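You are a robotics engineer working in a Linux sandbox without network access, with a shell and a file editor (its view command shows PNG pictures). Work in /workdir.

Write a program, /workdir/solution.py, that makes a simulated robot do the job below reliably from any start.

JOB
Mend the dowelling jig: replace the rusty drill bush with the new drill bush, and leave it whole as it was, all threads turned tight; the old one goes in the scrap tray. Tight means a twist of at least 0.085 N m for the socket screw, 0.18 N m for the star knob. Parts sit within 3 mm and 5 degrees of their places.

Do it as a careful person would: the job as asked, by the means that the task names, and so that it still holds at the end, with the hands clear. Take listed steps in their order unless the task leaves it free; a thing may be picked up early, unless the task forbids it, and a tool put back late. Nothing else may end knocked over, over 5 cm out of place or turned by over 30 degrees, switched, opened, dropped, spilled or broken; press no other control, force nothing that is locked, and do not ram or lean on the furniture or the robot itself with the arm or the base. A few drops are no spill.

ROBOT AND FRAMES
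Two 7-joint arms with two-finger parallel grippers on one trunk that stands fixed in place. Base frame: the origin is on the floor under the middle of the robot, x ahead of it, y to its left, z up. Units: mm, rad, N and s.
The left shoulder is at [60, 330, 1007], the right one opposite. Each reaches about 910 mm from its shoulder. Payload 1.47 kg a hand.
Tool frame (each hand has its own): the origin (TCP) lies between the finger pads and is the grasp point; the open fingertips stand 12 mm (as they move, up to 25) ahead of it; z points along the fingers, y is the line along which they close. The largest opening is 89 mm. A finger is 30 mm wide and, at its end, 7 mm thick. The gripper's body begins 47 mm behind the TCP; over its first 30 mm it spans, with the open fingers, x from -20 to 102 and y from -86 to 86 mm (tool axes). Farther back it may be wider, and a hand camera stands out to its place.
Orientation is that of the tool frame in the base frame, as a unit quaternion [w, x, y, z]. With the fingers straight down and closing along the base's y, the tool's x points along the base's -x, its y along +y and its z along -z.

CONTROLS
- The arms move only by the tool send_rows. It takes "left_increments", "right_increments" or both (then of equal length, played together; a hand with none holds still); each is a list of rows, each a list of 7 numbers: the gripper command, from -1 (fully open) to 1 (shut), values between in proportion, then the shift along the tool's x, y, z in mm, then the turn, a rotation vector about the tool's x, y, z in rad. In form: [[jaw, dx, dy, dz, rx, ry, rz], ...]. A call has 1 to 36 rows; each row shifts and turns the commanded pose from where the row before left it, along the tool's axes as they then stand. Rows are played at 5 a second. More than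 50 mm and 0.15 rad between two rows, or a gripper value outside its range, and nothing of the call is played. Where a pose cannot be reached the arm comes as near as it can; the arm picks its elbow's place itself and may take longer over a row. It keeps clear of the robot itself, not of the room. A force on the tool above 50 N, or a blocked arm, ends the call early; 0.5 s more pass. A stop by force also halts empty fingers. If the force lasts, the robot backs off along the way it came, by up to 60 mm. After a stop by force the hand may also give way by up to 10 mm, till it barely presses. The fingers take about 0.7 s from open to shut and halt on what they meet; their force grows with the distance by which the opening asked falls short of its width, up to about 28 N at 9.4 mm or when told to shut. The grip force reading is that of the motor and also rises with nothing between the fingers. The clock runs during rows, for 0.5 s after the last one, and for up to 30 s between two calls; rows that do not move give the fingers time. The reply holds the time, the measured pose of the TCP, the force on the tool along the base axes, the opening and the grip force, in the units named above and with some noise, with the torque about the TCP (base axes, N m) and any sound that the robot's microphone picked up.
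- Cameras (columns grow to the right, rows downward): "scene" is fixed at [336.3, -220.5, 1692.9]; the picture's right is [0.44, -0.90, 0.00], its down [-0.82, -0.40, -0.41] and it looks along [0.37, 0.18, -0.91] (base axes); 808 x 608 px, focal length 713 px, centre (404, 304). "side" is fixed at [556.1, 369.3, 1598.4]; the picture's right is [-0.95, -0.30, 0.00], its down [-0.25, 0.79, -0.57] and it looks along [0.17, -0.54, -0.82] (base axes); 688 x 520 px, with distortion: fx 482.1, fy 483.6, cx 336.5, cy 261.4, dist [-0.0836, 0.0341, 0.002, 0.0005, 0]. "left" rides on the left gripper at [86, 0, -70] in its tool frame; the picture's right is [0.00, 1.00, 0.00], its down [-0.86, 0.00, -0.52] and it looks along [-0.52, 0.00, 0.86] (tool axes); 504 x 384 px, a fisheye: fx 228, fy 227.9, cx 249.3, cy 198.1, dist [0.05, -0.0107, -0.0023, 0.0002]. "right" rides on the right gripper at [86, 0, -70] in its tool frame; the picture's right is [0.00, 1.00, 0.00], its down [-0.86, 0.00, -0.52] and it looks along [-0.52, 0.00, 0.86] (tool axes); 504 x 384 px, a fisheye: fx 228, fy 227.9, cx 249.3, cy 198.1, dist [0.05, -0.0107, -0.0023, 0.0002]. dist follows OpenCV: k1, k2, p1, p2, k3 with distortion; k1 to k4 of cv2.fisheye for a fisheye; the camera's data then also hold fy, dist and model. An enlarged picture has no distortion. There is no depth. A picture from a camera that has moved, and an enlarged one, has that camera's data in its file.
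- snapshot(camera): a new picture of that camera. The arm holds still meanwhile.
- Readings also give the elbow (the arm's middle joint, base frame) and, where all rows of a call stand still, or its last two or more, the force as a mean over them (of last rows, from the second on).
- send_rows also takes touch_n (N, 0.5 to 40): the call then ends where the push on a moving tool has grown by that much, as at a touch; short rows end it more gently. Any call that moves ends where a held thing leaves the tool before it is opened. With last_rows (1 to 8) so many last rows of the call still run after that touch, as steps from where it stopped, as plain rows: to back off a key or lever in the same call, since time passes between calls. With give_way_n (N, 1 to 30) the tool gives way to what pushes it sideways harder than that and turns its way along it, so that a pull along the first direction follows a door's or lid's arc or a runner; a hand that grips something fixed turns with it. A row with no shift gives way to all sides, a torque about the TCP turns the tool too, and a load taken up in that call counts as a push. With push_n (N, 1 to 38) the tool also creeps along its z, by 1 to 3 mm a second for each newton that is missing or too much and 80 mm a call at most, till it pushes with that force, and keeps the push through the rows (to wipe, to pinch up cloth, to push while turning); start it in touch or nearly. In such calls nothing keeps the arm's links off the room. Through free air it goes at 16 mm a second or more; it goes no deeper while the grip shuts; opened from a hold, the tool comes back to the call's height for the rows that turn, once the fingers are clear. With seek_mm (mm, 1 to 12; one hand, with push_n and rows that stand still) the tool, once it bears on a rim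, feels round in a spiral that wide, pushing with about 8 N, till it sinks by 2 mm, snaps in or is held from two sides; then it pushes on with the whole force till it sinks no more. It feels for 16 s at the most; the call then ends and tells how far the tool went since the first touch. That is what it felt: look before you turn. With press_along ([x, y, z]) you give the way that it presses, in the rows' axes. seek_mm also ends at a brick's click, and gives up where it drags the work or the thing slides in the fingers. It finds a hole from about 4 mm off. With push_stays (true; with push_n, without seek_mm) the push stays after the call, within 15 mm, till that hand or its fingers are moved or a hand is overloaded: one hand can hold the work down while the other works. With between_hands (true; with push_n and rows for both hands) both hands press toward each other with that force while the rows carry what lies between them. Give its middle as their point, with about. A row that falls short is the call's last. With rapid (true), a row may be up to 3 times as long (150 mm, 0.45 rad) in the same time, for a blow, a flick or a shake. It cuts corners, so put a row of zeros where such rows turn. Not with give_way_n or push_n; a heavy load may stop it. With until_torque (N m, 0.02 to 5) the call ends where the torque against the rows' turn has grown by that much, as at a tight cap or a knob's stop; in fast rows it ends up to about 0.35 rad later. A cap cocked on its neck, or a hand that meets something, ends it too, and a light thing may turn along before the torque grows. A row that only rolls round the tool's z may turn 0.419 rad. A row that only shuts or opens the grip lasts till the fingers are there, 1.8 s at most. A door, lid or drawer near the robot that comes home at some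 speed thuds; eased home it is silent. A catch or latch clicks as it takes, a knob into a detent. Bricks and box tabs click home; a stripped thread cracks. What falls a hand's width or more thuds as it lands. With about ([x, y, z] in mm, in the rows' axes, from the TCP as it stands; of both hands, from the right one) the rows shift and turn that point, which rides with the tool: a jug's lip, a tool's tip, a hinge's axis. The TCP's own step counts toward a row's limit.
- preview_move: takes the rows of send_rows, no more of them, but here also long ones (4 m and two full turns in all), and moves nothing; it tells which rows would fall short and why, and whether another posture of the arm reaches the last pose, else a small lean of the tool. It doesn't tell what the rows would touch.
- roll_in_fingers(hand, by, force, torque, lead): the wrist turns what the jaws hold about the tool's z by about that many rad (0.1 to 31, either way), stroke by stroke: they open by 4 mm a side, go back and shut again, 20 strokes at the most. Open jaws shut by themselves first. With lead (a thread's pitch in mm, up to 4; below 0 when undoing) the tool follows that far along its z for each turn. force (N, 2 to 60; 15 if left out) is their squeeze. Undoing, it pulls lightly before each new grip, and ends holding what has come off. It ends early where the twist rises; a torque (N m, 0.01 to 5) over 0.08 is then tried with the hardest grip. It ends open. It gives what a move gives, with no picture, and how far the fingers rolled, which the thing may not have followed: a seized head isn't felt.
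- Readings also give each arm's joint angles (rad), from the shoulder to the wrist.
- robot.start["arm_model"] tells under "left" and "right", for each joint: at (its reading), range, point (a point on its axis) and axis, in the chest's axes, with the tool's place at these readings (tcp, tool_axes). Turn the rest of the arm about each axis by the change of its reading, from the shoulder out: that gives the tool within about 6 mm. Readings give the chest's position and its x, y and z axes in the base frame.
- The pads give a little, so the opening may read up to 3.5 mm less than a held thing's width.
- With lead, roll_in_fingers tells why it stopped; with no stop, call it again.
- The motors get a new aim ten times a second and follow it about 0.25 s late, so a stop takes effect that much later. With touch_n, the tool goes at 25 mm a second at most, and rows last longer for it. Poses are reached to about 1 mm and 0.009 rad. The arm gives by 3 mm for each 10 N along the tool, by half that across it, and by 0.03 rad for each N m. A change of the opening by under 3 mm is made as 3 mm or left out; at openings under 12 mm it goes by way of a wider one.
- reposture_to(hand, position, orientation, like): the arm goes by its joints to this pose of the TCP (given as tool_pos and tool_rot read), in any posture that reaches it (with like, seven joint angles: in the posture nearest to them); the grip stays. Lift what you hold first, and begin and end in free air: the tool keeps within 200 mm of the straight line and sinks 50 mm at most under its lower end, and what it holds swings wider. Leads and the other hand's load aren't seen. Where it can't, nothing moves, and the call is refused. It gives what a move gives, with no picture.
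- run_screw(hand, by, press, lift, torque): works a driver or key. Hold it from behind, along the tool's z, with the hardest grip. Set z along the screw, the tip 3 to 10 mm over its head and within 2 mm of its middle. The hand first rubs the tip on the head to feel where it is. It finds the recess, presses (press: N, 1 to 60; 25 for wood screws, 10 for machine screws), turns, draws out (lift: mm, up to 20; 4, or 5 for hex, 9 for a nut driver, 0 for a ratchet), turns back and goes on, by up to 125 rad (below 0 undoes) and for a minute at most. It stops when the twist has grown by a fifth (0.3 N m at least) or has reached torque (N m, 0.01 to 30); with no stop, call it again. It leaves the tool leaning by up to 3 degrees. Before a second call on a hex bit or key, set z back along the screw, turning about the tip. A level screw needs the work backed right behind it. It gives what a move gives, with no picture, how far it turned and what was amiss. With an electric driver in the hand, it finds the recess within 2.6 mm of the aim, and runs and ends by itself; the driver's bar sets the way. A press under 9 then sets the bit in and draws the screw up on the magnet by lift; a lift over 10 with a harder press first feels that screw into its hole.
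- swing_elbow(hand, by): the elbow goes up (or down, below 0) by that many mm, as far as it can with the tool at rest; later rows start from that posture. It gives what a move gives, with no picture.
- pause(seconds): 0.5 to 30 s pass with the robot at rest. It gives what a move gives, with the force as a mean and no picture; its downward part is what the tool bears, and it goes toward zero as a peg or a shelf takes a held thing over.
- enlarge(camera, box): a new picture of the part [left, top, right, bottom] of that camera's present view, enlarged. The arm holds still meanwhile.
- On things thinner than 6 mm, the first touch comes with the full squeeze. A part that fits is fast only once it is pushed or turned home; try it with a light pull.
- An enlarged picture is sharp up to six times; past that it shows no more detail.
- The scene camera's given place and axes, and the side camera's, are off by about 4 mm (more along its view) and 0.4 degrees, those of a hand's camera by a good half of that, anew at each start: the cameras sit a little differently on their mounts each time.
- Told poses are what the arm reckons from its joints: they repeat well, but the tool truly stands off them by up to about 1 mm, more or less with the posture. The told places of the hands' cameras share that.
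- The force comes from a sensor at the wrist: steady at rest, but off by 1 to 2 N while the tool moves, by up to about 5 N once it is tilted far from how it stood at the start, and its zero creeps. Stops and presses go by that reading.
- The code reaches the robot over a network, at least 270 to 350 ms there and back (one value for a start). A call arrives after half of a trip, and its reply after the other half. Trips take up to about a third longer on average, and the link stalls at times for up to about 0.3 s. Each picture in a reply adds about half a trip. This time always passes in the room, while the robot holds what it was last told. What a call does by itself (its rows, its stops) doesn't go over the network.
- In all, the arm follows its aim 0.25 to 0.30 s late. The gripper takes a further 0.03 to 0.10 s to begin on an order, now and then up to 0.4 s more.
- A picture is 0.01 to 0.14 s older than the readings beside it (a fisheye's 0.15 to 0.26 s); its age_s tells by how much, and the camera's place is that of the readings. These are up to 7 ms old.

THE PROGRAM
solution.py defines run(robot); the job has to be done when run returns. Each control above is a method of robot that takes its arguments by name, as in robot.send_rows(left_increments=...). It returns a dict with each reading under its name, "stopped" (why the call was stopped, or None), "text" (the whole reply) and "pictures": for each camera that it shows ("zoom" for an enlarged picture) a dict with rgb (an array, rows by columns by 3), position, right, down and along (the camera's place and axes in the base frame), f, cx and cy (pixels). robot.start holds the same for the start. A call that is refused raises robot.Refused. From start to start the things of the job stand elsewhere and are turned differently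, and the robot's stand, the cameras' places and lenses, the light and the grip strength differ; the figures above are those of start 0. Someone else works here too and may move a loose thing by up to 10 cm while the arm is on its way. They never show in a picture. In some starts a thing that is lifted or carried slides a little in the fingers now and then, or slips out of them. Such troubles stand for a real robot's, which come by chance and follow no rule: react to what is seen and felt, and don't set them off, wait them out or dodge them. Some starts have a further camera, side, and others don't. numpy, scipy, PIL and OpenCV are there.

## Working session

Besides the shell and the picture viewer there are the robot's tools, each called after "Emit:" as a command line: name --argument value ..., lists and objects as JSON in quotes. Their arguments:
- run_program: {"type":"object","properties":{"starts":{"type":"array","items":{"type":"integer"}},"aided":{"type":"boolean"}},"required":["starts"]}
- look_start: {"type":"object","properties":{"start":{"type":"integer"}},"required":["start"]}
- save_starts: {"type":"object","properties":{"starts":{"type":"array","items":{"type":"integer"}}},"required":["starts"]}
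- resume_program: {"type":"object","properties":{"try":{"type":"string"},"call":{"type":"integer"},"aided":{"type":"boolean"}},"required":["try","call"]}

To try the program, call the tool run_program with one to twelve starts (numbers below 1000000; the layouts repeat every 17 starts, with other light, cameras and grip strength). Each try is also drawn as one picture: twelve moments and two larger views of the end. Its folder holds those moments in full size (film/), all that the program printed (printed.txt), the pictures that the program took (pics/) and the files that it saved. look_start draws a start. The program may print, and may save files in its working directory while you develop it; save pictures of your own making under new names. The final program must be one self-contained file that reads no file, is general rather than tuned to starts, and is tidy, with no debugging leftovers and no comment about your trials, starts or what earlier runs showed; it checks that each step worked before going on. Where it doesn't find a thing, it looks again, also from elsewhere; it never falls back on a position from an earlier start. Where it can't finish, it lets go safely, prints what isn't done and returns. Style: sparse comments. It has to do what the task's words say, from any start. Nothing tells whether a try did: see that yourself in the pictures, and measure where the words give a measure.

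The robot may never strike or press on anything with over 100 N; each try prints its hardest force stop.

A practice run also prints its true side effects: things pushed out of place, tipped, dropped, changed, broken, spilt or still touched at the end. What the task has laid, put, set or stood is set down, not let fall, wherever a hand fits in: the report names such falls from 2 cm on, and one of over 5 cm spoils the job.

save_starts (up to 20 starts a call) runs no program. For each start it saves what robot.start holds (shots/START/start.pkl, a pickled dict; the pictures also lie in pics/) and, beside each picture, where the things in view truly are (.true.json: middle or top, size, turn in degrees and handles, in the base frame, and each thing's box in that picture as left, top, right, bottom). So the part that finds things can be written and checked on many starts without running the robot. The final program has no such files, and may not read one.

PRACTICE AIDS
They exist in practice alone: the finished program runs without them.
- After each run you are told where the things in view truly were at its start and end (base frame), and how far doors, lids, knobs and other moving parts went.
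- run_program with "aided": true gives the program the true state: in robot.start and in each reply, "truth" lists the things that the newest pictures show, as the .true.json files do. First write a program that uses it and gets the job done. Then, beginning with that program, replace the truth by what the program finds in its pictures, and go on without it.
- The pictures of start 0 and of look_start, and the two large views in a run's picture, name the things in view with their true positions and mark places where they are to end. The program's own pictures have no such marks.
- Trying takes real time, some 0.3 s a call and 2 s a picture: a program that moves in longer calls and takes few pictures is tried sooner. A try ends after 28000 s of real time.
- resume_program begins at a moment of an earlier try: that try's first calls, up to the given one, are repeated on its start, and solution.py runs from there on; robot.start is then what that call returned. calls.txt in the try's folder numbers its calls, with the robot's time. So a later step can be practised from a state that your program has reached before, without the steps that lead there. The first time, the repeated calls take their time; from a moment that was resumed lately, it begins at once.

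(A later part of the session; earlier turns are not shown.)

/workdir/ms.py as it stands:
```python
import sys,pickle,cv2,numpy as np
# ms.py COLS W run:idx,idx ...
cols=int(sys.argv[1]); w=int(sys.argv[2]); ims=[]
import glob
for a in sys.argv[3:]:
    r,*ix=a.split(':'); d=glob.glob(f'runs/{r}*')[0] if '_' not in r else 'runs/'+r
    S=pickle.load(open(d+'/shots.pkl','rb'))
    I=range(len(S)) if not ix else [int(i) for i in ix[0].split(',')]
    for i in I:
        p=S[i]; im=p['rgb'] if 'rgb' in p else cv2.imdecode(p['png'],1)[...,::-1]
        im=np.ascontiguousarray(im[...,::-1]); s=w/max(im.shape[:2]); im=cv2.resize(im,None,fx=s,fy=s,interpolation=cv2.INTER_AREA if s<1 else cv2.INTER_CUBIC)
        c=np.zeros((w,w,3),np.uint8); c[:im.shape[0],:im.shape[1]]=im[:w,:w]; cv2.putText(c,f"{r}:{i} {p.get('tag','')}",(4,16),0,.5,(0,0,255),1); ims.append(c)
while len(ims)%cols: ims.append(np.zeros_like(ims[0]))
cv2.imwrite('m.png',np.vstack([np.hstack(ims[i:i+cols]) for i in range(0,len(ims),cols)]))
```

Emit:
run_program --starts '[0,9,15]' --aided true

```text
start 0: the program ran to its end; ended at 155 s after 21 calls; force stops 0; side effects: jig key is still touched; picture: runs/011_start0/film.png
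truly, at the start (base frame, mm): dowelling jig body middle [637.0, -106.0, 782.0], turned -43.0 degrees; drill bush middle [607.0, -91.0, 779.0], turned -43.0 degrees; drill bush middle [662.0, 167.0, 769.0], turned -64.0 degrees; drill bush middle [654.0, -135.0, 779.0], turned -43.0 degrees; keeper plate middle [637.0, -106.0, 792.0], turned -43.0 degrees; stop bar middle [649.0, -93.0, 801.0], turned -43.0 degrees; socket screw middle [589.0, -74.0, 786.0], turned -43.0 degrees; socket screw middle [672.0, -152.0, 786.0], turned -43.0 degrees; star knob middle [649.0, -93.0, 820.0], turned -43.0 degrees; rusty drill bush middle [630.0, -113.0, 779.0], turned -43.0 degrees; scrap tray top [790.0, -350.0, 753.0], turned -90.0 degrees; tee handle hex key middle [633.0, -349.0, 810.0], turned -90.0 degrees; jig repair job board middle [705.0, -100.0, 767.0], turned -90.0 degrees
truly, at the end (base frame, mm): dowelling jig body middle [637.0, -106.0, 782.0], turned -43.0 degrees; drill bush middle [607.0, -91.0, 779.0], turned -43.0 degrees; drill bush middle [662.0, 167.0, 769.0], turned -64.0 degrees; drill bush middle [654.0, -135.0, 779.0], turned -43.0 degrees; keeper plate middle [637.0, -106.0, 792.0], turned -43.0 degrees; stop bar middle [649.0, -93.0, 801.0], turned -43.0 degrees; socket screw middle [589.0, -74.0, 786.0], turned -41.0 degrees; socket screw middle [672.0, -152.0, 786.0], turned -43.0 degrees; star knob middle [649.0, -93.0, 820.0], turned -43.0 degrees; rusty drill bush middle [630.0, -113.0, 779.0], turned -43.0 degrees; scrap tray top [790.0, -350.0, 753.0], turned -90.0 degrees; tee handle hex key middle [589.0, -74.0, 867.0], turned 51.0 degrees; jig repair job board middle [705.0, -100.0, 767.0], turned -90.0 degrees; scrap tray middle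 [790.0, -350.0, 760.0], turned -90.0 degrees; care kit job board middle [705.0, -155.0, 540.0], turned -90.0 degrees; dowelling jig leaflet middle [1015.0, -93.0, 873.0], turned -94.0 degrees

start 9: the program ran to its end; ended at 115 s after 21 calls; force stops 0; side effects: jig key is still touched; picture: runs/011_start9/film.png
truly, at the start (base frame, mm): dowelling jig body middle [605.0, -185.0, 782.0], turned -95.0 degrees; drill bush middle [598.0, -152.0, 779.0], turned -95.0 degrees; drill bush middle [685.0, 147.0, 769.0], turned -123.0 degrees; drill bush middle [592.0, -216.0, 779.0], turned -95.0 degrees; keeper plate middle [605.0, -185.0, 792.0], turned -95.0 degrees; stop bar middle [622.0, -186.0, 801.0], turned -95.0 degrees; socket screw middle [600.0, -127.0, 786.0], turned -95.0 degrees; socket screw middle [589.0, -240.0, 786.0], turned -95.0 degrees; star knob middle [622.0, -186.0, 820.0], turned -95.0 degrees; rusty drill bush middle [595.0, -184.0, 779.0], turned -95.0 degrees; scrap tray top [790.0, -400.0, 753.0], turned -90.0 degrees; tee handle hex key middle [633.0, -399.0, 810.0], turned -90.0 degrees; jig repair job board middle [705.0, -150.0, 767.0], turned -90.0 degrees
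truly, at the end (base frame, mm): dowelling jig body middle [606.0, -184.0, 782.0], turned -95.0 degrees; drill bush middle [598.0, -151.0, 779.0], turned -95.0 degrees; drill bush middle [685.0, 147.0, 769.0], turned -123.0 degrees; drill bush middle [593.0, -215.0, 779.0], turned -95.0 degrees; keeper plate middle [606.0, -184.0, 792.0], turned -95.0 degrees; stop bar middle [623.0, -185.0, 801.0], turned -95.0 degrees; socket screw middle [600.0, -126.0, 786.0], turned -112.0 degrees; socket screw middle [591.0, -240.0, 786.0], turned -95.0 degrees; star knob middle [623.0, -185.0, 820.0], turned -98.0 degrees; rusty drill bush middle [596.0, -183.0, 779.0], turned -95.0 degrees; scrap tray top [790.0, -400.0, 753.0], turned -90.0 degrees; tee handle hex key middle [602.0, -128.0, 868.0], turned -28.0 degrees; jig repair job board middle [705.0, -150.0, 767.0], turned -90.0 degrees; scrap tray middle [790.0, -400.0, 760.0], turned -90.0 degrees; care kit job board middle [705.0, -205.0, 540.0], turned -90.0 degrees

start 15: the program ran to its end; ended at 130 s after 21 calls; force stops 0; side effects: jig key is still touched; picture: runs/011_start15/film.png
truly, at the start (base frame, mm): dowelling jig body middle [634.0, -135.0, 782.0], turned -68.0 degrees; drill bush middle [613.0, -109.0, 779.0], turned -68.0 degrees; drill bush middle [755.0, 170.0, 769.0], turned -105.0 degrees; drill bush middle [636.0, -168.0, 779.0], turned -68.0 degrees; keeper plate middle [634.0, -135.0, 792.0], turned -68.0 degrees; stop bar middle [650.0, -129.0, 801.0], turned -68.0 degrees; socket screw middle [603.0, -86.0, 786.0], turned -68.0 degrees; socket screw middle [646.0, -192.0, 786.0], turned -68.0 degrees; star knob middle [650.0, -129.0, 820.0], turned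 -68.0 degrees; rusty drill bush middle [624.0, -139.0, 779.0], turned -68.0 degrees; scrap tray top [790.0, -350.0, 753.0], turned -90.0 degrees; tee handle hex key middle [633.0, -349.0, 810.0], turned -90.0 degrees
truly, at the end (base frame, mm): dowelling jig body middle [633.0, -135.0, 782.0], turned -67.0 degrees; drill bush middle [611.0, -110.0, 779.0], turned -67.0 degrees; drill bush middle [755.0, 170.0, 769.0], turned -105.0 degrees; drill bush middle [636.0, -169.0, 779.0], turned -67.0 degrees; keeper plate middle [633.0, -135.0, 792.0], turned -67.0 degrees; stop bar middle [649.0, -129.0, 801.0], turned -67.0 degrees; socket screw middle [601.0, -87.0, 786.0], turned -46.0 degrees; socket screw middle [646.0, -192.0, 786.0], turned -67.0 degrees; star knob middle [648.0, -129.0, 820.0], turned -67.0 degrees; rusty drill bush middle [624.0, -139.0, 779.0], turned -67.0 degrees; scrap tray top [790.0, -350.0, 753.0], turned -90.0 degrees; tee handle hex key middle [603.0, -85.0, 868.0], turned -92.0 degrees; jig repair job board middle [705.0, -100.0, 767.0], turned -90.0 degrees; scrap tray middle [790.0, -350.0, 760.0], turned -90.0 degrees; box divider middle [580.0, -155.0, 555.0], turned -90.0 degrees; care kit job board middle [705.0, -155.0, 540.0], turned -90.0 degrees
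```

```bash
cd /workdir; for s in 0 9 15; do cut -c1-420 runs/011_start$s/log.txt; echo; done; python3 ms.py 4 480 011_start0 011_start9:2,3,4,5
```

```text
repost #1 3.7 [ 593.1 -349.   989.9] e [0. 0. 0.] h -1.8 w 88.7 F [-0.3 -0.9 -0.2] Tz -0.01 q7 -0.01 
[-0.003, 0.199, -0.035, 1.728, 0.009, 1.215, -0.007]
[{'name': 'tee handle hex key', 'centre': [633.0, -349.0, 810.0], 'size': [76.0, 20.0, 112.0], 'yaw': -90.0, 'tilt': 2, 'foot_top_z': [753.0, 867.0]}]
grip #6 11.2 [ 633.2 -349.   862.2] e [0.2 0.  0.2] h -90.0 w 20.1 F [ 1.03 -0.5  -0.22] Tz 0.0 q7 1.48 
lift #8 14.1 [ 632.8 -349.2  922.8] e [-0.2 -0.2  0.8] h -90.0 w 20.1 F [ 0.2 -0.2 -0.6] Tz 0.0 q7 1.49 
[{'name': 'tee handle hex key', 'centre': [633.0, -349.0, 870.0], 'size': [76.0, 20.0, 112.0], 'yaw': -90.0, 'tilt': 1, 'foot_top_z': [813.0, 927.0]}]
over #13 23.0 [589.4 -73.6 915.4] e [0.61 0.43 0.4 ] h 25.8 w 20.1 F [ 0.  -0.4 -0.8] Tz 0.0 q7 0.09 
      T [('socket sc', [589.0, -74.0, 786.0], -43.0, 0), ('socket sc', [672.0, -152.0, 786.0], -43.0, 0), ('tee handl', [589.0, -73.0, 864.0], 26.0, 1)]
run #16 86.9 [590.7 -67.  900.9] e [0. 0. 0.] h -130.0 w 20.1 F [ 0.19 -0.39  0.88] Tz 0.0 q7 2.65 the bit has found no recess
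    | turned: 0.0
    | stopped: the bit has found no recess
[0.009, -0.423, 0.906, 0.011] {'stopped': 'the bit has found no recess', 'time_s': 86.9, 'turned': 0.0}
      T [('dowelling', [637.0, -106.0, 782.0], -43.0, 0), ('socket sc', [589.0, -74.0, 786.0], -41.0, 0), ('socket sc', [672.0, -152.0, 786.0], -43.0, 0), ('tee handl', [591.0, -66.0, 849.0], -130.0, 1)]
up #17 88.9 [588.5 -74.7 920.1] e [-0.29 -0.67  0.1 ] h -130.0 w 20.1 F [ 0.4 -0.3 -0.7] Tz 0.0 q7 2.66 
      T [('dowelling', [637.0, -106.0, 782.0], -43.0, 0), ('socket sc', [589.0, -74.0, 786.0], -41.0, 0), ('socket sc', [672.0, -152.0, 786.0], -43.0, 0), ('tee handl', [589.0, -74.0, 868.0], -130.0, 1)]
run #19 152.4 [590.  -75.1 907.1] e [0. 0. 0.] h 50.7 w 20.1 F [ 0.04 -0.48  3.23] Tz 0.01 q7 -0.34 the bit has found no recess
    | turned: 0.0
    | stopped: the bit has found no recess
[0.011, 0.904, 0.428, -0.005] {'stopped': 'the bit has found no recess', 'time_s': 152.4, 'turned': 0.0}
      T [('dowelling', [637.0, -106.0, 782.0], -43.0, 0), ('socket sc', [589.0, -74.0, 786.0], -41.0, 0), ('socket sc', [672.0, -152.0, 786.0], -43.0, 0), ('tee handl', [590.0, -76.0, 855.0], 51.0, 1)]
up #20 154.1 [588.6 -73.7 919.8] e [-0.19  0.33 -0.2 ] h 50.7 w 20.1 F [ 0.4 -0.3 -0.4] Tz 0.0 q7 -0.36 
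      T [('dowelling', [637.0, -106.0, 782.0], -43.0, 0), ('socket sc', [589.0, -74.0, 786.0], -41.0, 0), ('socket sc', [672.0, -152.0, 786.0], -43.0, 0), ('tee handl', [589.0, -74.0, 868.0], 51.0, 1)]

repost #1 3.9 [ 593.2 -399.3  989.8] e [0. 0. 0.] h -7.0 w 88.8 F [-0.3 -0.2  0. ] Tz 0.01 q7 -0.01 
[-0.138, 0.213, 0.01, 1.71, -0.002, 1.218, -0.005]
[{'name': 'tee handle hex key', 'centre': [633.0, -399.0, 810.0], 'size': [76.0, 20.0, 112.0], 'yaw': -90.0, 'tilt': 2, 'foot_top_z': [753.0, 867.0]}]
grip #6 11.3 [ 632.7 -398.7  862.6] e [-0.3  0.3  0.6] h -90.0 w 20.0 F [ 0.02 -0.04  0.18] Tz 0.0 q7 1.40 
lift #8 14.3 [ 632.8 -398.6  922.6] e [-0.2  0.4  0.6] h -90.0 w 20.0 F [ 0.1 -0.3 -0.6] Tz 0.0 q7 1.41 
[{'name': 'tee handle hex key', 'centre': [633.0, -399.0, 870.0], 'size': [76.0, 20.0, 112.0], 'yaw': -90.0, 'tilt': 1, 'foot_top_z': [813.0, 926.0]}]
over #13 23.1 [ 599.3 -127.2  915.5] e [-1.03 -0.13  0.5 ] h 20.6 w 20.0 F [-0.2 -0.1 -0.4] Tz -0.01 q7 0.07 
      T [('socket sc', [600.0, -126.0, 786.0], -95.0, 0), ('socket sc', [591.0, -239.0, 786.0], -95.0, 0), ('tee handl', [601.0, -126.0, 863.0], 21.0, 2)]
run #16 87.3 [ 600.9 -123.6  907.5] e [0. 0. 0.] h -141.8 w 20.0 F [-0.39 -0.37  3.27] Tz 0.0 q7 2.78 the bit has found no recess
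    | turned: 0.0
    | stopped: the bit has found no recess
[0.021, -0.327, 0.945, -0.002] {'stopped': 'the bit has found no recess', 'time_s': 87.3, 'turned': 0.0}
      T [('dowelling', [606.0, -183.0, 782.0], -95.0, 0), ('socket sc', [600.0, -126.0, 786.0], -91.0, 0), ('socket sc', [591.0, -239.0, 786.0], -95.0, 0), ('tee handl', [602.0, -124.0, 855.0], -142.0, 1)]
up #17 89.0 [ 601.5 -127.8  920.1] e [ 1.17 -0.73  0.1 ] h -141.8 w 20.0 F [ 0.   0.1 -0.6] Tz -0.01 q7 2.77 
      T [('dowelling', [606.0, -183.0, 782.0], -95.0, 0), ('socket sc', [600.0, -126.0, 786.0], -91.0, 0), ('socket sc', [591.0, -239.0, 786.0], -95.0, 0), ('tee handl', [600.0, -128.0, 867.0], -142.0, 2)]
run #19 112.5 [ 598.2 -127.2  903.8] e [0. 0. 0.] h -28.4 w 20.0 F [0.1 0.  0.8] Tz -0.01 q7 0.84 the twist has grown
    | turned: 0.628
    | stopped: the twist has grown
[-0.014, 0.969, -0.245, -0.008] {'stopped': 'the twist has grown', 'time_s': 112.5, 'turned': 0.628}
      T [('dowelling', [606.0, -183.0, 782.0], -95.0, 0), ('socket sc', [600.0, -126.0, 786.0], -113.0, 0), ('socket sc', [591.0, -239.0, 786.0], -95.0, 0), ('tee handl', [599.0, -126.0, 851.0], -28.0, 2)]
up #20 114.3 [ 600.6 -127.8  920. ] e [ 0.27 -0.73  0.  ] h -28.4 w 20.0 F [-0.2 -0.1 -0.6] Tz 0.0 q7 0.86 
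      T [('dowelling', [606.0, -184.0, 782.0], -95.0, 0), ('socket sc', [600.0, -126.0, 786.0], -112.0, 0), ('socket sc', [591.0, -240.0, 786.0], -95.0, 0), ('tee handl', [602.0, -128.0, 868.0], -28.0, 2)]

repost #1 4.0 [ 593.  -348.6  990.5] e [0. 0. 0.] h -1.7 w 88.8 F [0.4 0.1 0.3] Tz 0.0 q7 -0.00 
[-0.058, 0.197, 0.024, 1.73, -0.003, 1.213, -0.002]
[{'name': 'tee handle hex key', 'centre': [633.0, -349.0, 810.0], 'size': [76.0, 20.0, 112.0], 'yaw': -90.0, 'tilt': 2, 'foot_top_z': [753.0, 867.0]}]
grip #6 11.8 [ 633.1 -349.8  860.9] e [ 0.1 -0.8 -1.1] h -90.0 w 20.0 F [1.04 0.26 0.25] Tz 0.0 q7 1.49 
lift #8 14.9 [ 633.4 -349.9  921. ] e [ 0.4 -0.9 -1. ] h -90.0 w 20.0 F [ 0.4  0.3 -0.4] Tz 0.0 q7 1.50 
[{'name': 'tee handle hex key', 'centre': [633.0, -349.0, 869.0], 'size': [76.0, 20.0, 112.0], 'yaw': -90.0, 'tilt': 1, 'foot_top_z': [813.0, 926.0]}]
over #13 24.2 [604.1 -86.6 913.1] e [ 0.75 -0.7  -1.9 ] h 24.2 w 19.5 F [ 0.4 -0.2 -0.5] Tz 0.0 q7 0.09 
      T [('socket sc', [603.0, -86.0, 786.0], -68.0, 0), ('socket sc', [646.0, -192.0, 786.0], -68.0, 0), ('tee handl', [602.0, -88.0, 862.0], 24.0, 1)]
run #16 79.5 [603.7 -84.8 906.4] e [0. 0. 0.] h -17.2 w 19.5 F [ 0.01 -0.07  4.17] Tz 0.0 q7 0.79 the bit has found no recess
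    | turned: 0.0
    | stopped: the bit has found no recess
[0.005, 0.989, -0.15, 0.017] {'stopped': 'the bit has found no recess', 'time_s': 79.5, 'turned': 0.0}
      T [('dowelling', [633.0, -135.0, 782.0], -67.0, 0), ('socket sc', [601.0, -87.0, 786.0], 75.0, 0), ('socket sc', [646.0, -192.0, 786.0], -67.0, 0), ('tee handl', [604.0, -86.0, 855.0], -17.0, 3)]
up #17 81.2 [602.8 -86.6 915.7] e [-0.55 -0.7  -4.3 ] h -17.2 w 19.5 F [ 0.3 -0.2 -0.9] Tz 0.0 q7 0.76 
      T [('dowelling', [633.0, -135.0, 782.0], -67.0, 0), ('socket sc', [601.0, -87.0, 786.0], 75.0, 0), ('socket sc', [646.0, -192.0, 786.0], -67.0, 0), ('tee handl', [601.0, -87.0, 864.0], -17.0, 1)]
run #19 126.7 [603.1 -76.4 900.2] e [0. 0. 0.] h -92.4 w 19.5 F [0.2 0.6 0.3] Tz -0.01 q7 2.02 the bit has left its recess
    | turned: 3.84
    | stopped: the bit has left its recess
[-0.009, -0.692, 0.722, -0.013] {'stopped': 'the bit has left its recess', 'time_s': 126.7, 'turned': 3.84}
      T [('dowelling', [633.0, -135.0, 782.0], -67.0, 0), ('socket sc', [601.0, -87.0, 786.0], -46.0, 0), ('socket sc', [646.0, -192.0, 786.0], -67.0, 0), ('tee handl', [603.0, -77.0, 849.0], -92.0, 3)]
up #20 128.8 [603.6 -86.  919.7] e [ 0.25 -0.1  -0.3 ] h -92.4 w 19.5 F [ 0.6  0.2 -0.6] Tz 0.0 q7 1.99 
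      T [('dowelling', [633.0, -135.0, 782.0], -67.0, 0), ('socket sc', [601.0, -87.0, 786.0], -46.0, 0), ('socket sc', [646.0, -192.0, 786.0], -67.0, 0), ('tee handl', [603.0, -85.0, 868.0], -92.0, 1)]
```

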